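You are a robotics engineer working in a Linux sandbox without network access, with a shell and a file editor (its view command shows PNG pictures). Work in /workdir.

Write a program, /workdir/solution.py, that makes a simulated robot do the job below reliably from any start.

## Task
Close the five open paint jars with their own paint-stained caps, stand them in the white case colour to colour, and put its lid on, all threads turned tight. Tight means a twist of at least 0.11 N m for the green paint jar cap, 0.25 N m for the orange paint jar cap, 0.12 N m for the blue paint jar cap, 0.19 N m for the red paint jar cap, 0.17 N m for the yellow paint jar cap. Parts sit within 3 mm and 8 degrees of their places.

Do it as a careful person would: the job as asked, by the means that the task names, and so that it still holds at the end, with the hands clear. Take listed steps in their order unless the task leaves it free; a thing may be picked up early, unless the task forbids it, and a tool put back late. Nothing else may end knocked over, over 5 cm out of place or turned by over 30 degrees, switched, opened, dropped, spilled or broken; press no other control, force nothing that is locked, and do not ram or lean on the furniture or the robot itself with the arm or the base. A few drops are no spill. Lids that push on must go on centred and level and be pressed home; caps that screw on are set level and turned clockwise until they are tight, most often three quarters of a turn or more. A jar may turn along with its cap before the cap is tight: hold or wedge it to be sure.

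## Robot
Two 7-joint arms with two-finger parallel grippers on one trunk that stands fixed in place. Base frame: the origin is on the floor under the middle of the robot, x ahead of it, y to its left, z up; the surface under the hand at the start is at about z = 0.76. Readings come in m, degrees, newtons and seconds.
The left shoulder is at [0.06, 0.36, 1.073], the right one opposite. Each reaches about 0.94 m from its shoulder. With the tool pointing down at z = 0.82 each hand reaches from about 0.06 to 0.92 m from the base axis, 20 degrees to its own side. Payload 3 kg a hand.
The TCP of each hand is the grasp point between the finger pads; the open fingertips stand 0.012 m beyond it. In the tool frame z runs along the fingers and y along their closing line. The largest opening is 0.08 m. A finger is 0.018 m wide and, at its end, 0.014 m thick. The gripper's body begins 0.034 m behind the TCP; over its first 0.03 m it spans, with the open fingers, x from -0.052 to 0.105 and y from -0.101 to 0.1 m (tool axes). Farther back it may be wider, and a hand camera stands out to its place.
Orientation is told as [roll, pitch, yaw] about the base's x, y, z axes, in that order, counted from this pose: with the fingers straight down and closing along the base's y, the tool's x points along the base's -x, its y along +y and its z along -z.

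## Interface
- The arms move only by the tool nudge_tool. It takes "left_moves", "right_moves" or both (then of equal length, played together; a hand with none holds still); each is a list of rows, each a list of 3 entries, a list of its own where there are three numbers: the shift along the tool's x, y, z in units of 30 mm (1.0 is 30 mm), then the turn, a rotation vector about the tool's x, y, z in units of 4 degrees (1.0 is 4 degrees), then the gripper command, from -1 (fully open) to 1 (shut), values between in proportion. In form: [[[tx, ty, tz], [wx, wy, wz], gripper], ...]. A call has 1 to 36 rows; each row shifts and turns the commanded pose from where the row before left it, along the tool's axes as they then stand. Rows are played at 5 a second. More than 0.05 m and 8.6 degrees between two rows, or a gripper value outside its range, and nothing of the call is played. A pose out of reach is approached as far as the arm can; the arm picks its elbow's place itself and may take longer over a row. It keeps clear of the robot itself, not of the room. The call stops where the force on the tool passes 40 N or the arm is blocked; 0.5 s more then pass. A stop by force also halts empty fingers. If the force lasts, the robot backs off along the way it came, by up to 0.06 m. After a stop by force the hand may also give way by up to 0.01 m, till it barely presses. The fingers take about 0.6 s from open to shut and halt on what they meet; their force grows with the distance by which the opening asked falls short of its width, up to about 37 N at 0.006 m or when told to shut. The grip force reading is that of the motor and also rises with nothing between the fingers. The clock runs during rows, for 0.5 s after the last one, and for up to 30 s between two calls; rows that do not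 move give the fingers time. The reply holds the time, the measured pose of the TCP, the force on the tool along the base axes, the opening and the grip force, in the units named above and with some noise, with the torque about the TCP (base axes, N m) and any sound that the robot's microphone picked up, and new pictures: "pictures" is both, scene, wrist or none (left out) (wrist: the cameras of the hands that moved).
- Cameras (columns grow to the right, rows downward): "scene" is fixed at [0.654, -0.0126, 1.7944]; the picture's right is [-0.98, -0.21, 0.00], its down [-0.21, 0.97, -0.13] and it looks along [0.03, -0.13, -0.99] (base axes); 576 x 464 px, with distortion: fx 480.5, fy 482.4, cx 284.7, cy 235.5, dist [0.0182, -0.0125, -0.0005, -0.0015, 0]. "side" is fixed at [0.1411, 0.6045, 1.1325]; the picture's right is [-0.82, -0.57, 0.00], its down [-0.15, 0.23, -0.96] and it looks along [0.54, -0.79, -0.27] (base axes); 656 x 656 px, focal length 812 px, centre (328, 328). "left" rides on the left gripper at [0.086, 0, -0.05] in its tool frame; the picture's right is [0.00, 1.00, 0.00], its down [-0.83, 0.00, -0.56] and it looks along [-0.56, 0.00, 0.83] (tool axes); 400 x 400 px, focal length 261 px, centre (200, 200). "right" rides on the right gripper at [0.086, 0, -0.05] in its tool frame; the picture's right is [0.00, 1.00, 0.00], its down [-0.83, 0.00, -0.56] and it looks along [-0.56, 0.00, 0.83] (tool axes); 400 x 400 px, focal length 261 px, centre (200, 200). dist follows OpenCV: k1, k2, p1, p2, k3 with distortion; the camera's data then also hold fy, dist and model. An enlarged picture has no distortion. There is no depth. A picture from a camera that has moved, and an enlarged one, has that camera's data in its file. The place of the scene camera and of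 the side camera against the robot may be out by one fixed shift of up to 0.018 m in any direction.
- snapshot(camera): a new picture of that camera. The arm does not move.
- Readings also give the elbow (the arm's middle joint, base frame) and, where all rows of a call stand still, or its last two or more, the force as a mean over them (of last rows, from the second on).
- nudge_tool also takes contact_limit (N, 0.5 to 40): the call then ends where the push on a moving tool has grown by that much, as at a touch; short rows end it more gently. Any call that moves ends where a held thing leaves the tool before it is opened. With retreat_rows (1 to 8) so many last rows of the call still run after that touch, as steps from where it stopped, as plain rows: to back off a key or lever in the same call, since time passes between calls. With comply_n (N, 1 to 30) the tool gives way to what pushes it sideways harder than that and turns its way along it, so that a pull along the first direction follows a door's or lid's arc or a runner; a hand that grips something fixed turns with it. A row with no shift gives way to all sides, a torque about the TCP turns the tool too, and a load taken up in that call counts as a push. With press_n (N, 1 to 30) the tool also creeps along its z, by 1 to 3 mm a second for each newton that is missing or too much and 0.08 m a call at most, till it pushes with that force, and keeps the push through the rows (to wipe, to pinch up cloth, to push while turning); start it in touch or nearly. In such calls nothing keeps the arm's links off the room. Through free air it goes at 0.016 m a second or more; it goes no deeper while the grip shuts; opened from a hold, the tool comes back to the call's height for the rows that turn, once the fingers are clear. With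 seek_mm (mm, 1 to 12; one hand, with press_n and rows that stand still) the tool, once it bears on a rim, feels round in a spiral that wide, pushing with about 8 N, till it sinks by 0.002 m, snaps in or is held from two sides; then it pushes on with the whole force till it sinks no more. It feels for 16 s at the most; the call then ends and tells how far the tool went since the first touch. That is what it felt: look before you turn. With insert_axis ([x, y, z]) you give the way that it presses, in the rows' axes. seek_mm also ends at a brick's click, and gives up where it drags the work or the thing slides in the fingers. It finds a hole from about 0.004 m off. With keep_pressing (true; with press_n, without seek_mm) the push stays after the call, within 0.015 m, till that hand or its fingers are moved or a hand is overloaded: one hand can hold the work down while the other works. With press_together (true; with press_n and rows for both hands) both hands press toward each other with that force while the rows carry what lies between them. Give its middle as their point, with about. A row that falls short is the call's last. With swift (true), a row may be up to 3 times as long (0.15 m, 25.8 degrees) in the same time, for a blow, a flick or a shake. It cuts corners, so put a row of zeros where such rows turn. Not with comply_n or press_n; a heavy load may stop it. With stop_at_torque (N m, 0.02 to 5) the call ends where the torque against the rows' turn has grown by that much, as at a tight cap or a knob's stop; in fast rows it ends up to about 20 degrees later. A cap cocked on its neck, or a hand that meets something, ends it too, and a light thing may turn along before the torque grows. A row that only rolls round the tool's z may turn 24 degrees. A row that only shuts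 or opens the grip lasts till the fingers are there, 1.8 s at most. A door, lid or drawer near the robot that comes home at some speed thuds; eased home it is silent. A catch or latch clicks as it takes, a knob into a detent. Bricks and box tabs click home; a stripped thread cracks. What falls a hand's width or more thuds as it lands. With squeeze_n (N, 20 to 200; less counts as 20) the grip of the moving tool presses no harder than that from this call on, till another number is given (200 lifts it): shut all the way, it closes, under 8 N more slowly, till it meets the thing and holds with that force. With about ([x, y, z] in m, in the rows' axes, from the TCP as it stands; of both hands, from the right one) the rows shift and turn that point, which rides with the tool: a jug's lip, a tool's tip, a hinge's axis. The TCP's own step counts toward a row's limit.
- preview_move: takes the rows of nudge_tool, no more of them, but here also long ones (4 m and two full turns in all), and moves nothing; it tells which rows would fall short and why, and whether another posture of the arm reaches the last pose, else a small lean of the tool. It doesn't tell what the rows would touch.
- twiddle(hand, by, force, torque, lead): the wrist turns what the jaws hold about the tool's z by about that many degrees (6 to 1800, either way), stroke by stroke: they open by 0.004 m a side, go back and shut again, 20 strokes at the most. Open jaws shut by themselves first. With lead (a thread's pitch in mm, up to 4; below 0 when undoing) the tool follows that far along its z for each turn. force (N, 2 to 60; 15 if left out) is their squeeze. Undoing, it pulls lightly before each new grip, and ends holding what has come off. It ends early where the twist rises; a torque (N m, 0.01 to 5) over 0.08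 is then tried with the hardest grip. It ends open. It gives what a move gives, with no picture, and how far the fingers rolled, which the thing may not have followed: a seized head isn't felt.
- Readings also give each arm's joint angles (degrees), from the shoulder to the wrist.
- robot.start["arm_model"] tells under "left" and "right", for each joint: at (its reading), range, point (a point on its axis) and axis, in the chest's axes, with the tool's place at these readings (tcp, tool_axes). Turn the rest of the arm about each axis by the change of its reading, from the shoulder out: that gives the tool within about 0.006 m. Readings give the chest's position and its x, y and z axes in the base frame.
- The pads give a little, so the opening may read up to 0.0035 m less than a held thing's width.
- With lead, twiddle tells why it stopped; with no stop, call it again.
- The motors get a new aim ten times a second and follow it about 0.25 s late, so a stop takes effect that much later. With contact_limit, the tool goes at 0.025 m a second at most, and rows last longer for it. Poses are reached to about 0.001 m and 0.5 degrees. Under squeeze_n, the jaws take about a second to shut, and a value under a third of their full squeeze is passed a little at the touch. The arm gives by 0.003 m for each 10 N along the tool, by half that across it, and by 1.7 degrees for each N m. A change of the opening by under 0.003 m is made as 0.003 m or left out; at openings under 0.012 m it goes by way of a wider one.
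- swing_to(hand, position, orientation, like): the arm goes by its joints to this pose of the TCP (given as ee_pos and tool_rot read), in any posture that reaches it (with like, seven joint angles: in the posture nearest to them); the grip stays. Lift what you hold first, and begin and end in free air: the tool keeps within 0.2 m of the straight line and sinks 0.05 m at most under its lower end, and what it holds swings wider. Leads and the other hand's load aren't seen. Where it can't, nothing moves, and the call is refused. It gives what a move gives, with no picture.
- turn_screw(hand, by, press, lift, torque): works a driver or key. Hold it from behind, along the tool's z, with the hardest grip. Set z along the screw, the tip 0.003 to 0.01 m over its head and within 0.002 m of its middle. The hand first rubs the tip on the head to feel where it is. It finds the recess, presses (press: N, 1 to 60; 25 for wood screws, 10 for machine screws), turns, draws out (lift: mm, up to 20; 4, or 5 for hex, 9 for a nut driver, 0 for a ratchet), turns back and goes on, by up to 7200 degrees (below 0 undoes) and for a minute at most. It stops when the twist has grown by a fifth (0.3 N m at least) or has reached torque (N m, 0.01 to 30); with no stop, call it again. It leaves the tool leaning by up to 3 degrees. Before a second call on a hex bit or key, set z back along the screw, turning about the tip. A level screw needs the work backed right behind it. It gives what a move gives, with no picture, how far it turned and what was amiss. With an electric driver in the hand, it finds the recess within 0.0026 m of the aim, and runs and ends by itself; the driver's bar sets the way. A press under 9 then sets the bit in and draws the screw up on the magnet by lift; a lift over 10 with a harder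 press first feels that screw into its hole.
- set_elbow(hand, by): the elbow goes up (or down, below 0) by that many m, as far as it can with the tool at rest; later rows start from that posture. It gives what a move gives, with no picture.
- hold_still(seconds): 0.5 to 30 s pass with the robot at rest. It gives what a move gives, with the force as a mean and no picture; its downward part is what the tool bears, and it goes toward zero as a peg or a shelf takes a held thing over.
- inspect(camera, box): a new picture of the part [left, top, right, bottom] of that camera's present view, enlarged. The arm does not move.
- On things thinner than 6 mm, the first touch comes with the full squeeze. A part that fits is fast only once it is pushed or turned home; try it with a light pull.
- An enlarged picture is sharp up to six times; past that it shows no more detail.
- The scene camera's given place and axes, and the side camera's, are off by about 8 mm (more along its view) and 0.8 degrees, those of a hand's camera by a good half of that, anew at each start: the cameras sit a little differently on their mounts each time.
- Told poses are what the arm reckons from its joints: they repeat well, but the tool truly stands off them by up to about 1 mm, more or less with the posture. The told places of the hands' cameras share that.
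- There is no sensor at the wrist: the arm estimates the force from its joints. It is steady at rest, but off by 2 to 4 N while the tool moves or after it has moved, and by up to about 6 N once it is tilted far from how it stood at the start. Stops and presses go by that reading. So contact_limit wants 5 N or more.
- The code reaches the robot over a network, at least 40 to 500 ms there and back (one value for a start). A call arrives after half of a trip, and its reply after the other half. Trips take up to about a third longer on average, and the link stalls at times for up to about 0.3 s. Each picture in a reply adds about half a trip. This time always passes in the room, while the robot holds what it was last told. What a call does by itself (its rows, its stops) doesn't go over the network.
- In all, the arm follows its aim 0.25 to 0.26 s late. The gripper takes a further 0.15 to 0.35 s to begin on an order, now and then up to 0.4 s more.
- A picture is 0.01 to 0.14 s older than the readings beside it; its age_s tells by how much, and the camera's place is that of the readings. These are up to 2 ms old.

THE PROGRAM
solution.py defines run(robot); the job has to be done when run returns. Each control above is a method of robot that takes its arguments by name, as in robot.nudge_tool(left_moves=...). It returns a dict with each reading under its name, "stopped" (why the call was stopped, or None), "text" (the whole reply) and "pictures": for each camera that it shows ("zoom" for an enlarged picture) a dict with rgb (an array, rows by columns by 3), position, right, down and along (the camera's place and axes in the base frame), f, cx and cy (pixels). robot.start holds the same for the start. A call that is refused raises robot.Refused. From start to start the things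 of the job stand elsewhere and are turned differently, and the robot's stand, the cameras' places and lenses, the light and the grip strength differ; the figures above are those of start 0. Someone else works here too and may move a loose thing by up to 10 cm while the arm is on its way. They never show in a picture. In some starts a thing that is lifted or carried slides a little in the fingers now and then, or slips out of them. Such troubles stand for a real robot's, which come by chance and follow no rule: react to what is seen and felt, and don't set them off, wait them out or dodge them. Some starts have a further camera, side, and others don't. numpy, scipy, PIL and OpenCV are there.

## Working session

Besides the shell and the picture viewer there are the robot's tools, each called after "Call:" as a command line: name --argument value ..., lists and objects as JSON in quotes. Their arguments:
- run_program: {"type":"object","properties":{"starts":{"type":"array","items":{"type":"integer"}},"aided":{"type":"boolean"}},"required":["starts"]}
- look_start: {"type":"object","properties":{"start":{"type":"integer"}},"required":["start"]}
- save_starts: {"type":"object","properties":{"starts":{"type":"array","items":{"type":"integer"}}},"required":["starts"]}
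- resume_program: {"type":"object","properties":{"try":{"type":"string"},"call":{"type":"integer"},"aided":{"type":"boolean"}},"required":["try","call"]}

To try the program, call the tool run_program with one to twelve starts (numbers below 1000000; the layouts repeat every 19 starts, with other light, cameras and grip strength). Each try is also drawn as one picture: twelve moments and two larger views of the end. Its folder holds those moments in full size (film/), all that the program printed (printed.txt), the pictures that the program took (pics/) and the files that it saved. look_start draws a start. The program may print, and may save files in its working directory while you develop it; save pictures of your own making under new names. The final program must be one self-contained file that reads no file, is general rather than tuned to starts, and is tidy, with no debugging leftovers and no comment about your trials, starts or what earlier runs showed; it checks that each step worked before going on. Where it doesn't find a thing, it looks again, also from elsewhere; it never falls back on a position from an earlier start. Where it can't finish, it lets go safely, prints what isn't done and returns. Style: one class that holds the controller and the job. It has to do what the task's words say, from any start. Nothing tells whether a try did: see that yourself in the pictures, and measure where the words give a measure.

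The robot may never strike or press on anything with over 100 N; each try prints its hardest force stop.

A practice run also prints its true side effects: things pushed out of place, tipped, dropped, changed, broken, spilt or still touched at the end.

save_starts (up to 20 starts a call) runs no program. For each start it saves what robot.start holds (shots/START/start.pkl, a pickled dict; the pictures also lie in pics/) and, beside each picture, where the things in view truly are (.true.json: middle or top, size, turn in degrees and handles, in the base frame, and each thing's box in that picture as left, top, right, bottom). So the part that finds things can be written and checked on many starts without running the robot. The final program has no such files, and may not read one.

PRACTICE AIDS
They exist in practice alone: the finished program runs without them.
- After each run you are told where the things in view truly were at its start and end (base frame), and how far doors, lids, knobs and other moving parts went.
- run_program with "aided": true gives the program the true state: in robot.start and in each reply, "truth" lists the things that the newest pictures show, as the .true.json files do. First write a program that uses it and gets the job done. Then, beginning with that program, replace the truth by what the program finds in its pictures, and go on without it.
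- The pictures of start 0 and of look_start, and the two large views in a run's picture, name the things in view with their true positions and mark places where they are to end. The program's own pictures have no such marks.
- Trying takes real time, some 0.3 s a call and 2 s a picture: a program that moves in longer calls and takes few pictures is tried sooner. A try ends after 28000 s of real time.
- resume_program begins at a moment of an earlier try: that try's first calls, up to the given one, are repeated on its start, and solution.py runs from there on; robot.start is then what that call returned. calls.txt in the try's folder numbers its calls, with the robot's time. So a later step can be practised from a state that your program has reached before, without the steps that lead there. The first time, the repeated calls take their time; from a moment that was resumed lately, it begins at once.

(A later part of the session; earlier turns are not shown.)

```bash
cd /workdir/dev && sed -n 1,420p job.py
```

```text
# ---------------------------------------------------------------- the robot and its job

class PaintJob:
    """Drives both arms through the job. A step that goes wrong raises RuntimeError."""

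    def __init__(self, robot):
        self.robot = robot
        self.now = robot.start
        self.grip = {hand: -1.0 for hand in SIDE}
        self.camera = {hand: SimpleNamespace(place=LENS, axes=LENS_AXES, white=np.ones(3), support=0) for hand in SIDE}
        self.put_back = {}  # for each hand, the pose in which its load may be set down
        self.hang = 0.0  # how far the foot of the last load is below the tool
        self.overviews = []
        self.jars, self.caps, self.wells = {}, {}, {}
        self.case = self.lid = None
        self.handled = []  # the things that a mishap in the present step may have shifted
        self.grips_tried = []  # colour, yaw and tilt of the grips on caps so far
        self.grips_blocked = []  # thing and yaw of the grips that met something
        self.tries = {}  # for each colour, how many more mishaps its jar and cap are allowed
        self.tight = set()
        self.lid_on = False
        self.chest = np.array(robot.start["chest position"])
        self.arms = robot.start["arm_model"]

    # ------------------------------------------------------------ kinematics

    def forward(self, hand, joints):
        """The tool's place and axes, and each joint's point and axis, at these joint angles."""
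        arm = self.arms[hand]
        axes = np.array(arm["axis"]) / np.linalg.norm(arm["axis"], axis=1, keepdims=True)
        turns = Rotation.from_rotvec(axes * np.radians(np.subtract(joints, arm["at"]))[:, None]).as_matrix()
        R, shift, points, directions = np.eye(3), self.chest, [], []
        for point, axis, joint_turn in zip(np.array(arm["point"]), axes, turns):
            points.append(R @ point + shift)
            directions.append(R @ axis)
            shift, R = shift + R @ (point - joint_turn @ point), R @ joint_turn
        return R @ arm["tcp"] + shift, R @ np.transpose(arm["tool_axes"]), np.array(points), np.array(directions)

    def solve(self, hand, p, R, joints):
        """Joint angles near the given ones that reach the pose, or None."""
        low, high = np.transpose(self.arms[hand]["range"])
        for _ in range(60):
            place, axes, points, directions = self.forward(hand, joints)
            error = np.r_[p - place, 0.3 * Rotation.from_matrix(R @ axes.T).as_rotvec()]
            if np.linalg.norm(error) < 3e-4:
                return np.array(joints, float)
            jacobian = np.r_[np.cross(directions, place - points).T, 0.3 * directions.T]
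            change = np.degrees(jacobian.T @ np.linalg.solve(jacobian @ jacobian.T + 1e-4 * np.eye(6), error))
            joints = np.clip(joints + change * min(1, 15 / np.abs(change).max()), low + 5, high - 5)
        return None

    def shoulder(self, hand):
        return self.chest + [0.06, 0.36 * SIDE[hand], 0]

    def bearing(self, hand, p):
        offset = p - self.shoulder(hand)
        return np.degrees(np.arctan2(offset[1], offset[0]))

    def posture(self, hand, p, yaw, tilt=0):
        """Joint angles, elbow up, for a hand that points down; None if it is out of reach."""
        R = down(yaw, tilt)
        wrist = p - 0.207 * R[:, 2] - self.shoulder(hand)
        outward = wrist - R[:, 2] * (wrist @ R[:, 2])
        roll = SIDE[hand] * (yaw - self.bearing(hand, p))
        if np.linalg.norm(wrist - 0.088 * outward / np.linalg.norm(outward)) > 0.712 or not -200 < roll < 110:
            return None
        return self.solve(hand, p, R, np.array([-SIDE[hand] * self.bearing(hand, p), 25, 0, 115, 0, 40, roll]))

    def pose(self, hand):
        return np.array(self.now[hand + "_ee_pos"]), turn("xyz", self.now[hand + "_tool_rot"]) @ TOOL_DOWN

    def angles(self, hand):
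        """Yaw, counted with the wrist's whole turns, and tilt of a hand that points down."""
        R = self.pose(hand)[1]
        *joints, roll = self.now[hand + "_joint angles"]
        unrolled = self.forward(hand, joints + [0])[1]
        rough = np.degrees(np.arctan2(-unrolled[0, 1], unrolled[1, 1])) + SIDE[hand] * roll
        return rough + wrap(np.degrees(np.arctan2(-R[0, 1], R[1, 1])) - rough), np.degrees(np.arctan2(R[2, 0], -R[2, 2]))

    # ------------------------------------------------------------ motion

    def nudge(self, hand, rows, **options):
        """Play rows of shift (m) and turn (degrees) in tool axes; tells why they were stopped."""
        for first in range(0, len(rows), 36):
            moves = [[np.divide(shift, 0.03).tolist(), np.divide(rotation, 4).tolist(), self.grip[hand]]
                     for shift, rotation in rows[first:first + 36]]
            self.now = self.robot.nudge_tool(**{hand + "_moves": moves}, **options)
            if self.now["stopped"]:
                return self.now["stopped"]
        return None

    def follow(self, hand, poses, **options):
        poses = [self.pose(hand)] + poses
        return self.nudge(hand, [((b - a) @ A, turn_between(A, B)) for (a, A), (b, B) in zip(poses, poses[1:])], **options)

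    def line(self, hand, p, R, step):
        start, axes = self.pose(hand)
        rotation = turn_between(axes, axes if R is None else R)
        count = int(max(np.linalg.norm(p - start) / step, np.linalg.norm(rotation) / 7)) + 1
        return [(start + (p - start) * t, axes @ Rotation.from_rotvec(rotation * t, degrees=True).as_matrix())
                for t in np.arange(1, count + 1) / count]

    def arrive(self, hand, poses):
        """Follow poses through free air, and make sure that the hand ends at the last one."""
        p, R = poses[-1]
        for tolerance in (0.0012, 0.005):
            stopped = self.follow(hand, poses)
            if stopped:
                raise RuntimeError(f"the {hand} hand was stopped: {stopped}")
            place, axes = self.pose(hand)
            if max(np.linalg.norm(place - p), 0.0015 * np.linalg.norm(turn_between(axes, R))) < tolerance:
                return
            poses = self.line(hand, p, R, 0.03)
        raise RuntimeError(f"the {hand} hand did not reach its place")

    def move(self, hand, p, R=None):
        self.arrive(hand, self.line(hand, p, R, 0.03))

    def travel(self, hand, p, yaw, tilt=0, height=CRUISE):
        """Go up to the given height, across while turning, and down."""
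        here, goal = np.r_[self.pose(hand)[0], self.angles(hand)], np.r_[p, yaw, tilt]
        if distance(here, goal) < 0.025 and np.abs(goal - here)[3:].max() < 5:
            height = 0
        poses = []
        for corner in (np.r_[here[:2], max(here[2], height), here[3:]], np.r_[goal[:2], max(goal[2], height), goal[3:]], goal):
            count = int(np.ceil(max(np.linalg.norm((corner - here)[:3]) / 0.035, np.linalg.norm((corner - here)[3:]) / 7.3)))
            poses += [(state[:3], down(*state[3:])) for state in np.linspace(here, corner, count + 1)[1:]]
            here = corner
        self.arrive(hand, poses or [(p, down(yaw, tilt))])

    def try_swing(self, hand, p, R, joints):
        """Go to a pose by the joints, in the posture nearest to these; tells whether the arm found a way."""
        try:
            self.now = self.robot.swing_to(hand=hand, position=p.tolist(), orientation=told_angles(R), like=joints.tolist())
        except self.robot.Refused:
            return False
        if self.now["stopped"]:
            raise RuntimeError(f"the {hand} hand was stopped: {self.now['stopped']}")
        return True

    def swing(self, hand, p, R, like):
        """Change to another posture; where the arm finds no way at once, in shorter legs."""
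        goal = self.solve(hand, p, R, np.array(like, float))
        goal = np.array(like, float) if goal is None else goal
        for legs in (1, 2, 4):
            start, joints = self.pose(hand)[0], np.array(self.now[hand + "_joint angles"])
            for t in np.arange(1, legs) / legs:
                between = joints + t * (goal - joints)
                self.try_swing(hand, start + t * (p - start) + 0.03 * UP, self.forward(hand, between)[1], between)
            if self.try_swing(hand, p, R, goal):
                return
        raise RuntimeError(f"the {hand} arm finds no way to its next posture")

    def swing_upright(self, hand, p, yaw):
        self.swing(hand, p, down(yaw), self.posture(hand, p, yaw))

    def park(self, hand):
        """Draw an arm back to its own side, with the hand pointing down."""
        p, yaw = np.array([0.42, 0.36 * SIDE[hand], TABLE + 0.22]), 0 if hand == "left" else 70
        if self.pose(hand)[1][2, 2] > -0.6:
            self.swing_upright(hand, p, yaw)
        elif np.linalg.norm(self.pose(hand)[0] - p) > 0.05:
            self.travel(hand, p, yaw, height=CRUISE + 0.02)

    def feel(self, hand, p, R=None):
        """Go slowly toward a place until the tool touches something; tells how far short it stopped."""
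        self.follow(hand, self.line(hand, p, R, 0.0028), contact_limit=6)
        return np.linalg.norm(self.pose(hand)[0] - p)

    def lower(self, hand, p, R, tolerance=0.003, stretch=1):
        """Lower a load that should come to rest with the tool at p; tells whether it did.

        If it bears on a rim, places round p are tried, `stretch` times as far along the tool's x as across."""
        rings = [(0.0011, angle) for angle in (0, 180, 120, 300, 60, 240)] + [(0.002, angle) for angle in range(30, 360, 60)]
        for aside, angle in [(0, 0)] + rings:
            place = p + aside * R @ (turn("z", angle)[:, 0] * [stretch, 1, 1])
            if aside:
                self.move(hand, at(place, self.pose(hand)[0][2] + 0.004), R)
            self.feel(hand, place - 0.007 * UP, R)
            height = self.pose(hand)[0][2] - p[2]
            if height < tolerance:
                return height > -0.005
        return False

    def width(self, hand):
        return self.now[hand + "_gripper_width"]

    def jaws(self, hand, width, **options):
        self.grip[hand] = float(np.clip(1 - width / 0.04, -1, 1))
        self.nudge(hand, [([0, 0, 0], [0, 0, 0])], **options)

    def clasp(self, hand, size, squeeze):
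        """Shut the jaws on a thing of that size."""
        self.jaws(hand, 0, squeeze_n=squeeze)
        if not -0.005 < self.width(hand) - size < 0.001:
            self.jaws(hand, size + 0.012)
            raise RuntimeError(f"the {hand} hand did not get hold of its part")

    def holds(self, hand):
        return self.grip[hand] > 0.9 and self.width(hand) > 0.008

    def release(self, hand, rise=0.06):
        """Open a little and draw straight up."""
        self.jaws(hand, self.width(hand) + 0.014)
        self.move(hand, self.pose(hand)[0] + rise * UP)

    # ------------------------------------------------------------ looking

    def shoot(self, hand, point=None, half=None):
        """A picture of a hand's camera: the whole view, or enlarged to `half` m round a point."""
        p, R = self.pose(hand)
        if point is None:
            return self.robot.snapshot(camera=hand)["pictures"][hand], p, self.width(hand)
        whole = self.robot.start["pictures"][hand]
        d = ((point - p) @ R - self.camera[hand].place) @ self.camera[hand].axes
        size = np.array(whole["rgb"].shape[1::-1])
        reach = np.clip(whole["f"] * half / d[2], size.min() / 12, size.min() / 2 - 1)
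        middle = np.clip([whole["cx"], whole["cy"]] + whole["f"] * d[:2] / d[2], reach, size - reach)
        return self.robot.inspect(camera=hand, box=np.r_[middle - reach, middle + reach].tolist())["pictures"]["zoom"], p, self.width(hand)

    def look(self, hand, point=None, half=None):
        return make_view(self.shoot(hand, point, half), self.camera[hand])

    def aim(self, hand, point, span, attitudes, slack=0.0):
        """Point the camera at a place from `span` m away, with the first yaw and tilt that can be reached.

        To reach it, the hand may stay up to `slack` m nearer to its shoulder."""
        inward = -turn("z", self.bearing(hand, point))[:, 0]
        for (yaw, tilt), short in itertools.product(attitudes, np.arange(0, slack + 0.01, 0.02)):
            p = point + short * inward - down(yaw, tilt) @ (span * LENS_AXES[:, 2] + LENS)
            if self.posture(hand, p, yaw, tilt) is not None:
                self.travel(hand, p, yaw, tilt, CRUISE + 0.02)
                if abs(self.now[hand + "_joint angles"][2]) > 30:  # over many moves the elbow drifts to one side
                    self.now = self.robot.set_elbow(hand=hand, by=0.1)
                return True
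        return False

    def overlook(self, hand, spot, yaw):
        """Bring a hand's camera high above a spot, with the other arm out of the way."""
        self.park(OTHER[hand])
        if self.grip[hand] > -1:
            self.jaws(hand, 0.08)
        return self.aim(hand, spot, 0.37, [(yaw, 25), (yaw, 12), (yaw, 0), (0, 0)])

    @staticmethod
    def spots(hand, shift):
        """Middles of the squares that cover a hand's share of the table."""
        squares = [(0.8, 0.22), (0.52, 0.22)] if hand == "left" else [(0.52, -0.34), (0.8, -0.34), (0.8, -0.06), (0.52, -0.06)]
        return [np.array([x + shift, y + shift, TABLE]) for x, y in squares]

    def known(self, *but):
        things = [*self.jars.values(), *self.caps.values(), self.case, self.lid]
        return [thing for thing in things if thing is not None and not any(thing is other for other in but)]

    def is_new(self, seen, sought=None):
        """Whether a sighting is none of the other things that are known, nor hidden by one."""
        height = model(seen).height
        points = np.array([seen.p] + [in_line(seen.eye, seen.p + height * UP, z) for z in np.linspace(height, 0.046, 6)])
        return all(gap(points, other).min() > 0.003 for other in self.known(sought))

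    def scan(self, hand, spot, things, sought=None):
        """New jars and caps round a spot: whatever looks like one of these things is enlarged and told apart."""
        tiles = [self.look(hand, spot + [x, y, 0.015], 0.1) for x in (-0.07, 0.07) for y in (-0.07, 0.07)]
        hints = [seen for tile in tiles for thing in things for seen in sightings(tile, thing, 8, 0.4) if self.is_new(seen, sought)]
        tops, found = [], []
        for hint in sorted(hints, key=lambda hint: -hint.support):
            top = in_line(hint.eye, hint.p + model(hint).height * UP, 0.025)
            if all(distance(top, other) > 0.012 for other in tops):
                tops.append(top)
                view = self.look(hand, top, 0.04)
                found += sightings(view, hint, 4, 0.4)[:1] if hint.kind == "lying jar" else identify(view, top)
        return [seen for seen in found if self.is_new(seen, sought)]

    def take_stock(self, found):
        """Settle which of the sightings are the parts of the job; tells whether all are among them."""
        def new(kind):
            return [seen for seen in found if seen.kind == kind and self.is_new(seen)]

        self.jars, self.caps, self.case, self.lid = {}, {}, None, None
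        self.case = max(new("case"), key=lambda seen: seen.support, default=None)
        self.jars = sort_by_colour(new("open jar"))
        self.caps = sort_by_colour(new("cap, mouth up"))
        self.lid = max(new("lid"), key=lambda seen: seen.support, default=None)
        return len(self.known()) == 2 * len(HUE) + 2 and min(self.case.support, self.lid.support) > SURE

    def survey(self):
        """Gauge the cameras and find all parts; while some are missing, look again from other places."""
        pictures = {hand: [self.robot.start["pictures"][hand]] for hand in SIDE}
        things = [make_thing("open jar")] + [make_thing("cap, mouth up", size) for size in SIZES]
        found = []
        for shift, yaw in ((0, 0), (0.06, 30), (-0.07, -30)):
            for hand in ("left", "right"):
                shots = [self.shoot(hand) for spot in self.spots(hand, shift) if self.overlook(hand, spot, yaw)]
                pictures[hand] += [shot[0] for shot in shots]
                self.camera[hand] = max(self.camera[hand], calibrate(pictures[hand]), key=lambda camera: camera.support)
                for view in (make_view(shot, self.camera[hand]) for shot in shots):
                    self.overviews.append(view)
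                    found += sightings(view, make_thing("case", filled={}), 1) + sightings(view, make_thing("lid"), 3)
            for hand in ("right", "left"):
                for spot in self.spots(hand, shift)[::-1]:
                    self.take_stock(found)
                    if self.overlook(hand, spot, yaw):
                        found += self.scan(hand, spot, things)
                if self.take_stock(found) and min(camera.support for camera in self.camera.values()) > 0.6:
                    return

    def pick_out(self, hand, spot, yaw, thing, kinds):
        """Sightings of a thing from above a spot; a jar or cap counts only if it holds up from close by."""
        if thing.colour is None:
            return [seen for seen in sightings(self.look(hand), thing, 3, 0.45) if self.is_new(seen, thing)]
        found = self.scan(hand, spot, [altered(thing, kind=kind) for kind in kinds], thing)
        for seen in sorted(found, key=lambda seen: -seen.support):
            if seen.kind in kinds and could_be(seen, thing.colour):
                seen.colour = thing.colour
                yaws = heading(seen.R) + np.array([0, 180, -180]) if seen.kind == "lying jar" else [yaw, 0]
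                if self.aim(hand, seen.p, 0.2, [(way, 5) for way in yaws], 0.04) and self.measure(hand, seen):
                    return [seen]
        return []

    def search(self, thing, kinds):
        """Find a thing anew, as one of these kinds: round its last place first, then twice all over the table."""
        nearest = "left" if thing.p[1] > 0.12 else "right"
        places = [(nearest, at(thing.p, TABLE), yaw) for yaw in (0, -60 * SIDE[nearest])]
        for shift, yaw in ((-0.05, 0), (0.05, 40)):
            places += sorted(((hand, spot, -yaw * SIDE[hand]) for hand in SIDE for spot in self.spots(hand, shift)),
                             key=lambda place: distance(place[1], thing.p))
        found = []
        for hand, spot, yaw in places:
            if self.overlook(hand, spot, yaw):
                found += self.pick_out(hand, spot, yaw, thing, kinds)
            if any(seen.colour or seen.support > SURE for seen in found):
                break
        if not found:
            self.tries[thing.colour] = 0
            self.caps.pop(thing.colour, None)
            raise RuntimeError(f"the {thing.colour or 'paint'} {thing.kind} is not to be seen")
        seen = max(found, key=lambda seen: seen.support)
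        thing.kind, thing.p, thing.R = seen.kind, seen.p, seen.R if thing.colour else same_way(seen.R, thing.R)
        for hand in SIDE:
            self.park(hand)

    def measure(self, hand, thing):
        """Measure a jar, cap or well from close by; tells whether it shows as it is known, near its place."""
        view = self.look(hand, thing.p + model(thing).height / 2 * UP, 0.042)
        found = [seen for seen in sightings(view, thing, 4) if could_be(seen, thing.colour) and distance(seen.p, thing.p) < 0.018]
        if not found or abs(heading(thing.R.T @ found[0].R)) > 12:
            return False
        thing.p = found[0].p
        return True

    def hover(self, hand, thing, offset, yaw, tilt=0, height=CRUISE):
        """Bring the tool to an offset from a thing and measure the thing: from there, or else from straight above."""
        for _ in range(3):
            aimed = thing.p
            self.travel(hand, aimed + offset, yaw, tilt, height)
            if not self.measure(hand, thing):
                if not (self.aim(hand, thing.p, 0.21, [(yaw, 34), (yaw, 20)]) and self.measure(hand, thing)):
                    raise RuntimeError(f"the {thing.colour} {thing.kind} is not where it was")
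                self.travel(hand, thing.p + offset, yaw, tilt, height)
            if distance(aimed, thing.p) < 0.006:
                return
        raise RuntimeError(f"the {thing.colour} {thing.kind} does not stay in its place")

    def measure_aloft(self, hand, thing, top, R, spread, frame):
        """Place of the top and axes of a cap or closed jar in the air, starting from a guess."""
        shape = model(thing)
        view = self.look(hand, top - R[:, 2] * shape.height / 2, 0.03 + shape.height / 3)
        lift = np.r_[0, 0, shape.height - CAP_HEIGHT / 2, 0, 0, 0]
        p, R, support = fit([view], lambda eye: shape.outline(eye + lift[:3]) - lift,
                            top - R[:, 2] * CAP_HEIGHT / 2, R, spread, frame=frame)
        if support < 0.5:
            raise RuntimeError(f"the {thing.colour} {thing.kind} is not in the fingers as it should be")
        return p + R[:, 2] * CAP_HEIGHT / 2, R

    def check_load(self, hand, thing):
        """The foot of the held cap or closed jar, as an offset from the tool; it has to hang straight."""
        p, R = self.pose(hand)
        if not self.holds(hand):
            raise RuntimeError(f"the {thing.colour} {thing.kind} has left the fingers")
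        height = model(thing).height
        expected = p + (height - self.hang) * UP
        top, axes = self.measure_aloft(hand, thing, expected, np.eye(3), [0.003, 0.001, 0.003, 1.5, 7, 0], R)
        if axes[2, 2] < np.cos(np.radians(4.5)) or np.linalg.norm(top - expected) > 0.005:
            raise RuntimeError(f"the {thing.colour} {thing.kind} has slid in the fingers")
        if abs(top[2] - expected[2]) < 0.002:  # the height of the grip is known better than the distance is seen
            top = in_line(p + R @ self.camera[hand].place, top, (top[2] + 2 * expected[2]) / 3 - TABLE)
        return top - height * UP - p

    def measure_box(self, hand, thing, yaw):
        """Measure the case or its lid across and along its length; the hand ends above it with that yaw."""
        self.aim(hand, thing.p + 0.02 * UP, 0.22, [(yaw + 90, 15), (yaw - 90, 15), (yaw + 90, 0), (yaw - 90, 0)])
        across = self.look(hand)
        found = [seen for seen in sightings(across, thing, 3) if distance(seen.p, thing.p) < 0.02]
        if not found:
            raise RuntimeError(f"the {thing.kind} is not where it was")
        yaw += wrap(heading(found[0].R) - yaw, 180)
        R = same_way(found[0].R, thing.R)
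        halves = [self.look(hand, found[0].p + side * 0.06 * R[:, 0] + 0.03 * UP, 0.065) for side in (-1, 1)]
        p, R, _ = fit(halves, model(thing).close_up, found[0].p, R, [0.006, 0.002, 0, 0, 0, 1], 0.0005, R)
        self.travel(hand, at(p, TABLE + 0.14), yaw)
        seen, thing.R, support = fit([self.look(hand)], model(thing).outline, p, R, [0.002, 0.002, 0, 0, 0, 0.7], 0.0007, R)
        if support < 0.3:
            raise RuntimeError(f"the {thing.kind} is not where it was")
        thing.p = p + R[:, 1] * (R[:, 1] @ (seen - p))
        return yaw + wrap(heading(thing.R) - yaw, 180)

    # ------------------------------------------------------------ planning

    def free_spot(self, wish, points, *but):
        """The place near the wished one where these points round it have the most room on the table."""
        grid = table_grid([0.45, -0.05], 0.4, 0.005)
        room = bare_table(self.overviews, grid)
        for thing in self.known(*but):
            room = np.minimum(room, gap(grid, thing))
        room = np.min([np.roll(room, (-round(y / 0.005), -round(x / 0.005)), (0, 1)) for x, y in points], 0)
        offset = np.abs(grid[..., :2] - wish)
        score = np.minimum(room, 0.06) - 0.1 * np.linalg.norm(offset, axis=2) - (offset > [0.07, 0.1]).any(2)
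        return grid[np.unravel_index(score.argmax(), score.shape)]
```

```bash
cd /workdir/dev && sed -n 420,860p job.py
```

```text
        return grid[np.unravel_index(score.argmax(), score.shape)]

    def station(self, *but):
        """A free place on the table between the shoulders, and the place near it where the hands meet."""
        spot = self.free_spot([0.4, -0.03], [(0, 0), (0, 0.06), (0, 0.11)], *but)
        return spot, np.array([max(spot[0], 0.39), spot[1], TABLE + 0.155])

    def study(self, caps):
        """Measure some caps that lie together from several sides; returns a field of what stands round them."""
        middle, views, zooms = np.mean([cap.p for cap in caps], 0), [], []
        self.park("left")
        self.jaws("right", 0.08)
        for attitudes in ([(-60, 5), (-35, 0)], [(10, 10), (0, 0)], [(90, 0), (110, 15), (130, 20)], [(170, 10), (170, 30)]):
            if self.aim("right", middle, 0.26, attitudes, 0.08):
                views.append(self.look("right"))
                zooms.append(self.look("right", middle, 0.075))
        if not views:
            raise RuntimeError("the caps that are left are out of reach")
        for cap in caps:
            p, _, support = fit(zooms, model(cap).outline, cap.p, np.eye(3), [0.003, 0.003, 0, 0, 0, 0], 0.0007)
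            if support < 0.4:
                self.handled = [cap]
                raise RuntimeError(f"the {cap.colour} cap is not where it was")
            cap.p = p
        return obstacle_field(self.overviews + views, middle, self.known())

    @staticmethod
    def cap_grip(tilt, yaw):
        """Where the tool stands from the foot of a cap to take it with the fingertips just off the table."""
        angle = np.radians(tilt)
        forward = down(yaw)[:, 0]
        return (0.0025 + 0.012 * np.cos(angle) + 0.009 * np.sin(angle)) * UP - 0.004 * np.sin(angle) * forward

    def cap_grips(self, cap, field):
        """Ways to take a cap: yaw, tilt, the room to fixed things and the room to each of the other caps."""
        hand_points = np.vstack([finger_points(2 * CAP_RADIUS[cap.colour] + 0.006), body_points()])
        body = hand_points[:, 2] < -0.033
        grips = []
        for yaw, tilt in itertools.product(range(-90, 221, 10), range(0, 41 if cap.kind == "cap, mouth up" else 1, 5)):
            p = cap.p + self.cap_grip(tilt, yaw)
            if self.posture("right", p, yaw, tilt) is not None:
                points = p + hand_points @ down(yaw, tilt).T
                tried = sum(colour == cap.colour and abs(yaw - a) < 15 and abs(tilt - b) < 8 for colour, a, b in self.grips_tried)
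                room = min(field(points).min(), points[body, 2].min() - TABLE - 0.008,
                           0.012 - 2e-5 * abs(tilt - 15) - 2e-6 * abs(yaw - 90),
                           *[2 * gap(points, thing).min() for thing in self.known(*self.caps.values())])
                rooms = {other.colour: 2 * gap(points, other).min() for other in self.caps.values() if other is not cap}
                grips.append((yaw, tilt, 0.003 * tried, room, rooms))
        return grips

    def plan_cap(self, colours):
        """The cap to take next, with the yaw and tilt for it, so that the tightest grip of all has the most room."""
        caps = [cap for cap in self.caps.values() if distance(cap.p, self.caps[colours[0]].p) < 0.12]
        field = self.study(caps)
        grips = {cap.colour: self.cap_grips(cap, field) for cap in caps if cap.colour in colours}
        plans = []
        for order in itertools.permutations(colour for colour in grips if grips[colour]):
            best = [max((min([room] + [rooms[other] for other in rooms if other not in order[:i]]) - doubt, yaw, tilt)
                        for yaw, tilt, doubt, room, rooms in grips[colour]) for i, colour in enumerate(order)]
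            if best:
                plans.append((sorted(room for room, _, _ in best), order[0], *best[0][1:]))
        if not plans:
            raise RuntimeError("the caps that are left are out of reach")
        self.grips_tried.append(max(plans)[1:])
        return self.grips_tried[-1]

    def plan_grip(self, thing, height, wish=90):
        """The hand, the offset from the thing's foot and the yaw with which a jar or cap is best taken at that height."""
        for hand in ("right", "left"):
            options = []
            for yaw in heading(thing.R) + np.arange(-360, 361, 90 if thing.kind == "lying jar" else 10):
                size = breadth(thing, yaw)
                offset = height * UP - (CLOSED_HEIGHT - size) * 0.6 * thing.R[:, 0] * (thing.kind == "lying jar")
                if self.posture(hand, thing.p + offset, yaw) is not None:
                    fingers = thing.p + offset + finger_points(size + 0.014) @ down(yaw).T
                    room = min(0.012, *[gap(fingers, other).min() for other in self.known(thing)])
                    blocked = sum(other is thing and abs(wrap(yaw - a)) < 15 for other, a in self.grips_blocked)
                    options.append((room - 0.004 * blocked - 1e-5 * abs(wrap(yaw + SIDE[hand] * wish)), yaw, offset))
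            if options:
                _, yaw, offset = max(options, key=lambda option: option[0])
                return hand, offset, yaw
        raise RuntimeError(f"the {thing.colour} {thing.kind} is out of reach")

    # ------------------------------------------------------------ steps of the job

    def take(self, hand, thing, offset, yaw, tilt=0, opening=0.014, squeeze=HARD):
        """Take a jar or cap from above, with the tool at an offset from its foot."""
        size = breadth(thing, yaw)
        self.jaws(hand, size + opening)
        self.hover(hand, thing, offset + 0.04 * UP, yaw, tilt)
        p = thing.p + offset
        self.move(hand, p + 0.025 * UP, down(yaw, tilt))
        if self.feel(hand, p, down(yaw, tilt)) > 0.003:
            self.grips_blocked.append((thing, yaw))
            raise RuntimeError(f"the fingers met something beside the {thing.colour} {thing.kind}")
        self.put_back[hand] = (p, yaw, tilt)
        self.clasp(hand, size, squeeze)
        self.hang = self.pose(hand)[0][2] - TABLE

    def set_down(self, hand, p, yaw, tilt=0):
        """Carry a load low over the other parts to a free place, stand it there and let go."""
        self.travel(hand, p + 0.02 * UP, yaw, tilt, p[2] + 0.06 if p[0] < 0.7 else CRUISE)
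        self.feel(hand, p - 0.006 * UP, down(yaw, tilt))
        held = self.holds(hand)
        self.release(hand, 0.04)
        if not held:
            raise RuntimeError(f"the {hand} hand has lost its part")

    def make_room(self, jar):
        """Stand a jar elsewhere if the right hand can't reach it or has no room to turn round it."""
        p = jar.p + 0.044 * UP
        circle = p + arc(CAP_RADIUS[jar.colour] + 0.014, -0.012)[:, :3]
        if (self.posture("right", p + 0.06 * UP, self.bearing("right", p) + 180) is not None
                and all(gap(circle, other).min() > 0 for other in self.known(jar))):
            return
        hand, offset, yaw = self.plan_grip(jar, 0.022 if jar.kind == "open jar" else 0.04)
        self.park(OTHER[hand])
        spot = self.free_spot([0.42, -0.22], [(0, 0)])
        self.take(hand, jar, offset, yaw)
        jar.p = spot
        self.put_back[hand] = (spot + offset, -90 * SIDE[hand], 0)
        self.set_down(hand, *self.put_back[hand])
        self.park(hand)

    def hand_over(self, thing, top, R, retreat):
        """Let the left hand, with the axes R, take a cap or closed jar by its top and stand it in its place."""
        size = 2 * CAP_RADIUS[thing.colour]
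        self.move("left", top - 0.02 * R[:, 2], R)
        if self.feel("left", top - 0.002 * R[:, 2], R) > 0.003:
            raise RuntimeError(f"the left hand met something beside the {thing.colour} {thing.kind}")
        self.clasp("left", size, GENTLE)
        self.jaws("right", size + 0.014)
        place, yaw = thing.p + (model(thing).height + 0.002) * UP, heading(turn("x", 90) @ R @ TOOL_DOWN)
        self.put_back["left"] = (place, yaw, 0)
        self.move("right", self.pose("right")[0] + retreat)
        self.park("right")
        self.swing_upright("left", place + 0.126 * UP, yaw)
        self.set_down("left", *self.put_back["left"])
        self.park("left")

    def stand_up(self, jar):
        """Pass a jar that lies on its side from the right hand to the left, which stands it on the table.

        If it can't be taken with its cap pointing away from the right hand's camera, it is first laid elsewhere."""
        station, meeting = self.station(jar)
        hand, offset, yaw = self.plan_grip(jar, 0.015, heading(jar.R))
        self.park(OTHER[hand])
        self.take(hand, jar, offset, yaw)
        turned, laying = wrap(yaw - heading(jar.R)), -45 * SIDE[hand]
        offset = offset @ jar.R
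        jar.p, jar.R = station, turn("z", laying - turned)
        self.put_back[hand] = (station + jar.R @ offset, laying, 0)
        if hand == "left" or abs(turned) > 45:
            self.set_down(hand, *self.put_back[hand])
            return
        self.travel("right", meeting, 90)
        top = meeting + [0, CLOSED_HEIGHT / 2 - offset[0], 0]
        self.jaws("left", 2 * CAP_RADIUS[jar.colour] + 0.014)
        self.swing("left", top + [0, 0.1, 0.05], LEVEL_LEFT, LEVEL_LEFT_JOINTS)
        if not self.holds("right"):
            raise RuntimeError(f"the {jar.colour} jar has left the fingers")
        jar.kind, jar.R = "closed jar", np.eye(3)
        self.hand_over(jar, top, LEVEL_LEFT, [0, -0.04, 0.04])

    def set_upright(self, jar):
        for _ in range(3):
            if jar.kind == "lying jar":
                self.stand_up(jar)
        if jar.kind == "lying jar":
            raise RuntimeError(f"the {jar.colour} jar still lies on its side")

    def turn_over(self, cap, yaw, tilt):
        """Pass a cap that lies mouth up from the right hand to the left, which lays it mouth down."""
        size, (station, meeting) = 2 * CAP_RADIUS[cap.colour], self.station(cap)
        offset = self.cap_grip(tilt, yaw)
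        self.take("right", cap, offset, yaw, tilt, 0.007, GENTLE)
        top = -offset @ down(yaw, tilt)
        self.travel("right", meeting + [0.05, -0.12, 0.015], 90, min(tilt, 20))
        cap.p = station
        self.put_back["right"] = (station + self.cap_grip(tilt, 90), 90, tilt)

        offering, taking = turn("x", 90) @ down(90, tilt), turn("x", -90) @ TOOL_DOWN
        self.swing("right", meeting - offering @ top + 0.03 * UP, offering, [20, 5, 10, 158, 112, 60, -160])
        self.move("right", meeting - offering @ top, offering)
        self.jaws("left", size + 0.014)
        self.swing("left", meeting + [0, 0.075, 0.05], taking, [8, 17, 25, 152, 121, 78, -83])
        self.move("left", meeting + [0, 0.034, 0], taking)
        if not self.holds("right"):
            raise RuntimeError(f"the {cap.colour} cap has left the fingers")
        axes = turn("x", -90)
        cap.kind = "cap"
        top, seen = self.measure_aloft("left", cap, meeting, axes, [0.002, 0.003, 0.004, 6, 0, 1.5], np.eye(3))
        self.hand_over(cap, top, seen @ axes.T @ taking, [0, -0.07, 0])

    def screw_on(self, jar, cap, yaw):
        """Set the cap on its jar, or take it where it sits there, and turn it most of the way home."""
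        start = self.bearing("right", jar.p) + 180
        if cap is None:
            self.take("right", jar, (CLOSED_HEIGHT + 0.002) * UP, start)
        else:
            self.take("right", cap, self.cap_grip(0, 0) - 0.001 * UP, yaw)
            self.hover("right", jar, 0.085 * UP, start, height=TABLE + 0.085)
            p = jar.p + (CLOSED_HEIGHT - CAP_HEIGHT + THREAD_PITCH) * UP - self.check_load("right", cap)
            self.move("right", p + 0.02 * UP, down(start))
            if not self.lower("right", p, down(start)):
                raise RuntimeError(f"the {jar.colour} cap did not go onto its jar")
            jar.kind = "closed jar"
            del self.caps[jar.colour]
        self.nudge("right", [([0, 0, 0], [0, 0, 12])] * 23, press_n=15)
        p, (yaw, _) = self.pose("right")[0], self.angles("right")
        jar.p, self.hang = at(p, TABLE), p[2] - TABLE
        self.put_back["right"] = (p, yaw, 0)

    def tighten(self, jar):
        """Hold the jar in the left hand and turn its cap until the twist, felt as the give of the left wrist, stays high."""
        home, size = self.put_back["right"][0], 2 * CAP_RADIUS[jar.colour]
        self.put_back["right"] = (home, 70, 0)
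        self.travel("right", self.station()[1], 140, height=TABLE + 0.11)
        waist = self.pose("right")[0] + self.check_load("right", jar) + 0.012 * UP
        self.jaws("left", 0.05)
        self.swing("left", waist + [0, 0.12, 0.07], LEVEL_LEFT, LEVEL_LEFT_JOINTS)
        self.move("left", waist + [0, 0.03, 0], LEVEL_LEFT)
        if self.feel("left", waist + [0, 0.001, 0], LEVEL_LEFT) > 0.003:
            raise RuntimeError(f"the left hand met something beside the {jar.colour} jar")
        self.clasp("left", 0.03, HARD)
        rest = self.pose("left")[1]

        twists = []
        while len(twists) < 20 and jar.colour not in self.tight:
            if self.angles("right")[0] < 45:
                self.jaws("right", size + 0.008)
                self.nudge("right", [([0, 0, 0], [0, 0, -20])] * 5)
                self.clasp("right", size, HARD)
            self.nudge("right", [([0, 0, THREAD_PITCH / 72], [0, 0, 5])] * 5)
            twists.append(-(rest @ turn_between(rest, self.pose("left")[1]))[2] / WRIST_GIVE)
            wanted = max(0.3, 1.3 * TWIST[jar.colour]) if len(twists) < 14 else TWIST[jar.colour]
            if len(twists) > 4 and sum(twist > wanted for twist in twists[-3:]) >= 2:
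                self.tight.add(jar.colour)

        self.jaws("left", 0.05)
        self.move("left", waist + [0, 0.08, 0], LEVEL_LEFT)
        self.move("left", waist + [0, 0.16, 0.07], LEVEL_LEFT)
        self.park("left")
        self.set_down("right", *self.put_back["right"])
        if jar.colour not in self.tight:
            raise RuntimeError(f"the {jar.colour} cap did not come tight")

    def close_jar(self, colours):
        """Close the jar of one of these colours: one that has its cap on already, or the one whose cap lies best."""
        started = [colour for colour in colours if colour not in self.caps]
        colour, yaw, tilt = (started[0], 0, 0) if started else self.plan_cap(colours)
        jar, cap = self.jars[colour], self.caps.get(colour)
        self.handled = [jar]
        self.set_upright(jar)
        self.make_room(jar)
        if cap is not None and cap.kind == "cap, mouth up":
            self.handled = [cap]
            self.turn_over(cap, yaw, tilt)
            yaw = self.plan_grip(cap, CAP_HEIGHT, 150)[2]
        self.handled = [jar] if cap is None else [jar, cap]
        self.screw_on(jar, cap, yaw)
        self.tighten(jar)

    def read_case(self):
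        """Measure the case; see by the rings which colour goes into which well, and which jars stand in theirs."""
        case = self.case
        self.park("left")
        self.jaws("right", 0.08)
        yaw = heading(case.R) % 180
        self.aim("right", case.p + 0.018 * UP, 0.22, [(yaw - 90, 20), (yaw + 90, 20), (yaw, 20)], 0.06)
        view = self.look("right", case.p + 0.018 * UP, 0.12)
        found = [seen for seen in sightings(view, case, 2, 0.45) if distance(seen.p, case.p) < 0.015]
        if not found:
            raise RuntimeError("the case is not where it was")
        case.p, case.R = found[0].p, same_way(found[0].R, case.R)
        if not self.wells:
            wells = [make_thing("well", p=case.p + x * case.R[:, 0], x=x, support=1) for x in WELLS]
            wells = sort_by_colour([altered(well, paint=paint_seen(view, well)) for well in wells])
            if len(wells) < len(WELLS):
                raise RuntimeError("the colours of the wells are not clear")
            self.wells = {colour: well.x for colour, well in wells.items()}
        for colour in self.tight & set(self.jars):
            cap = case.p + self.wells[colour] * case.R[:, 0] + (WELL_FLOOR + CLOSED_HEIGHT - CAP_HEIGHT) * UP
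            outline = model(make_thing("cap", colour)).outline
            p, _, support = fit([view], outline, cap, np.eye(3), [0.002, 0.002, 0, 0, 0, 0], 1.3 * pixel_size(view))
            if support > 0.45 and distance(p, cap) < 0.0035:
                case.filled[self.wells[colour]] = colour
                del self.jars[colour]

    def stow(self, jar):
        """Stand a closed jar in the well of its colour."""
        case = self.case
        self.handled = [jar]
        self.set_upright(jar)
        if self.plan_grip(jar, 0.04)[0] != "right":
            self.make_room(jar)
        self.take("right", jar, *self.plan_grip(jar, 0.04)[1:])
        self.handled = [case, jar]
        well, yaw = make_thing("well", jar.colour, case.p + self.wells[jar.colour] * case.R[:, 0]), heading(case.R) % 180
        self.hover("right", well, 0.105 * UP, yaw, height=TABLE + 0.105)
        p = well.p + WELL_FLOOR * UP - self.check_load("right", jar)
        self.move("right", p + 0.03 * UP, down(yaw))
        if not self.lower("right", p, down(yaw), 0.004):
            raise RuntimeError(f"the {jar.colour} jar did not go into its well")
        self.release("right", 0.05)
        jar.p = well.p
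        self.read_case()
        if jar.colour in self.jars:
            raise RuntimeError(f"the {jar.colour} jar does not stand in its well")

    def put_lid_on(self):
        case, lid = self.handled = self.case, self.lid
        grip = 0.037 * UP
        hand = "left" if all(self.posture("left", thing.p + 0.1 * UP, -90) is not None for thing in (case, lid)) else "right"
        self.park(OTHER[hand])
        self.jaws(hand, 0.08)
        middle = -90 * SIDE[hand]
        case_yaw = self.measure_box(hand, case, middle + wrap(heading(case.R) - middle, 180))
        middle = (middle + case_yaw) / 2
        yaw = self.measure_box(hand, lid, middle + wrap(heading(lid.R) - middle, 180))
        self.move(hand, lid.p + grip + 0.03 * UP, down(yaw))
        if self.feel(hand, lid.p + grip, down(yaw)) > 0.003:
            raise RuntimeError("the fingers met something beside the lid")
        self.put_back[hand] = (lid.p + grip, yaw, 0)
        self.clasp(hand, 0.054, GENTLE)
        p = case.p + grip + LID_SEAT * UP
        self.travel(hand, p + 0.055 * UP, case_yaw, height=p[2] + 0.065)
        if not (self.holds(hand) and self.lower(hand, p, down(case_yaw), stretch=2.5)):
            raise RuntimeError("the lid did not go onto the case")
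        self.nudge(hand, [([0, 0, 0], [0, 0, 0])] * 10, press_n=14)
        self.release(hand, 0.08)
        lid.p, lid.R = case.p, case.R
        self.check_lid(hand, case_yaw)

    def check_lid(self, hand, yaw):
        """Make sure that the lid sits level on the case, and over its middle."""
        case = self.case
        self.jaws(hand, 0.08)
        self.aim(hand, case.p + 0.02 * UP, 0.22, [(yaw + 90, 15), (yaw - 90, 15), (yaw + 90, 0), (yaw - 90, 0)])
        seat = case.p + LID_SEAT * UP
        halves = [self.look(hand, seat + side * 0.06 * case.R[:, 0] + 0.03 * UP, 0.065) for side in (-1, 1)]
        p, R, support = fit(halves, model(self.lid).close_up, seat, case.R, [0.003, 0.003, 0.003, 0, 2, 1.5], 0.0005, case.R)
        if support < 0.3 or distance(p, seat) > 0.006 or p[2] > seat[2] + 0.005 or abs(R[2, 0]) > 0.04:
            raise RuntimeError("the lid does not sit on the case")
        self.lid_on = True

    # ------------------------------------------------------------ the whole job

    def clear_hands(self):
        """Stand what the hands hold on the table, and draw both arms back."""
        for hand in filter(self.holds, SIDE):
            self.jaws(hand, 0)
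        if all(map(self.holds, SIDE)):
            self.jaws("left", 0.05)
        for hand in sorted(SIDE, key=self.holds):
            p, R = self.pose(hand)
            level = R[2, 2] > -0.6
            if self.holds(hand):
                place, yaw, tilt = self.put_back[hand]
                if level:
                    self.swing_upright(hand, at(p, CRUISE + 0.02), -45 * SIDE[hand])
                self.set_down(hand, place, yaw, tilt)
            elif level:
                self.jaws(hand, 0.05)
                self.move(hand, p + [0, 0.08 * SIDE[hand], 0])
                self.move(hand, p + [0, 0.14 * SIDE[hand], 0.07])
            self.park(hand)

    def try_step(self, step, *args):
        """Do a step, and tell whether it worked."""
        try:
            step(*args)
            return True
        except (RuntimeError, self.robot.Refused) as mishap:
            print(f"{self.now['time']:.0f} s: {mishap}")
            return False

    def attempt(self, step, *args):
        """Do a step; after a mishap, clear the hands and find the things that it handled anew."""
        if self.try_step(step, *args):
            return True
        any(self.try_step(self.clear_hands) for _ in range(3))
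        for thing in self.handled:
            self.try_step(self.refind, thing)
        return False

    def refind(self, thing):
        colour = thing.colour
        if thing is self.caps.get(colour):
            self.search(thing, ["cap, mouth up", "cap"])
        elif thing is self.jars.get(colour):
            self.search(thing, ["closed jar", "lying jar"] + ["open jar"] * (colour not in self.tight))
            if thing.kind != "open jar":
                self.caps.pop(colour, None)
            elif colour not in self.caps:
                self.caps[colour] = make_thing("cap", colour, thing.p)
                self.refind(self.caps[colour])
        elif thing is self.case:
            self.search(thing, ["case"])
            if self.jars:
                self.read_case()
        elif thing is self.lid:
            self.search(thing, ["lid"])

    def close_jars(self):
        self.tries = {colour: 8 for colour in self.jars if colour in self.caps}
        while colours := [colour for colour, left in self.tries.items() if left > 0 and colour not in self.tight]:
            self.handled = []
            if not self.attempt(self.close_jar, colours):
                self.tries[next((thing.colour for thing in self.handled if thing.colour in colours), colours[0])] -= 1

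    def stow_jars(self):
        """Fill the case from one end, so that no jar hides the next well from the hand's camera.

        A jar that gives trouble gets its turn again when the others are out of its way."""
        self.handled = [self.case]
        if any(self.attempt(self.read_case) for _ in range(3)):
            toward_camera = np.sign(down(heading(self.case.R) % 180)[:, 0] @ self.case.R[:, 0])
            for colour in 3 * sorted(self.tight, key=lambda colour: toward_camera * self.wells[colour]):
                self.tries[colour] = 4
                while colour in self.jars and self.tries[colour] > 0 and not self.attempt(self.stow, self.jars[colour]):
                    self.tries[colour] -= 1

    def run(self):
        any(self.attempt(self.survey) for _ in range(2))
        self.close_jars()
        if self.case is not None:
            self.stow_jars()
        stowed = list(self.case.filled.values()) if self.case else []
        if len(stowed) == len(HUE) and self.lid is not None:
            any(self.attempt(self.put_lid_on) for _ in range(4))
        any(self.try_step(self.clear_hands) for _ in range(3))
        undone = ([f"the {colour} jar is not closed tight" for colour in HUE if colour not in self.tight]
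                  + [f"the {colour} jar is not in the case" for colour in HUE if colour not in stowed]
                  + ["the lid is not on"] * (not self.lid_on))
        print("Not done: " + "; ".join(undone) + "." if undone else "Done: the jars are closed tight, in the case and under the lid.")


def run(robot):
    PaintJob(robot).run()
```

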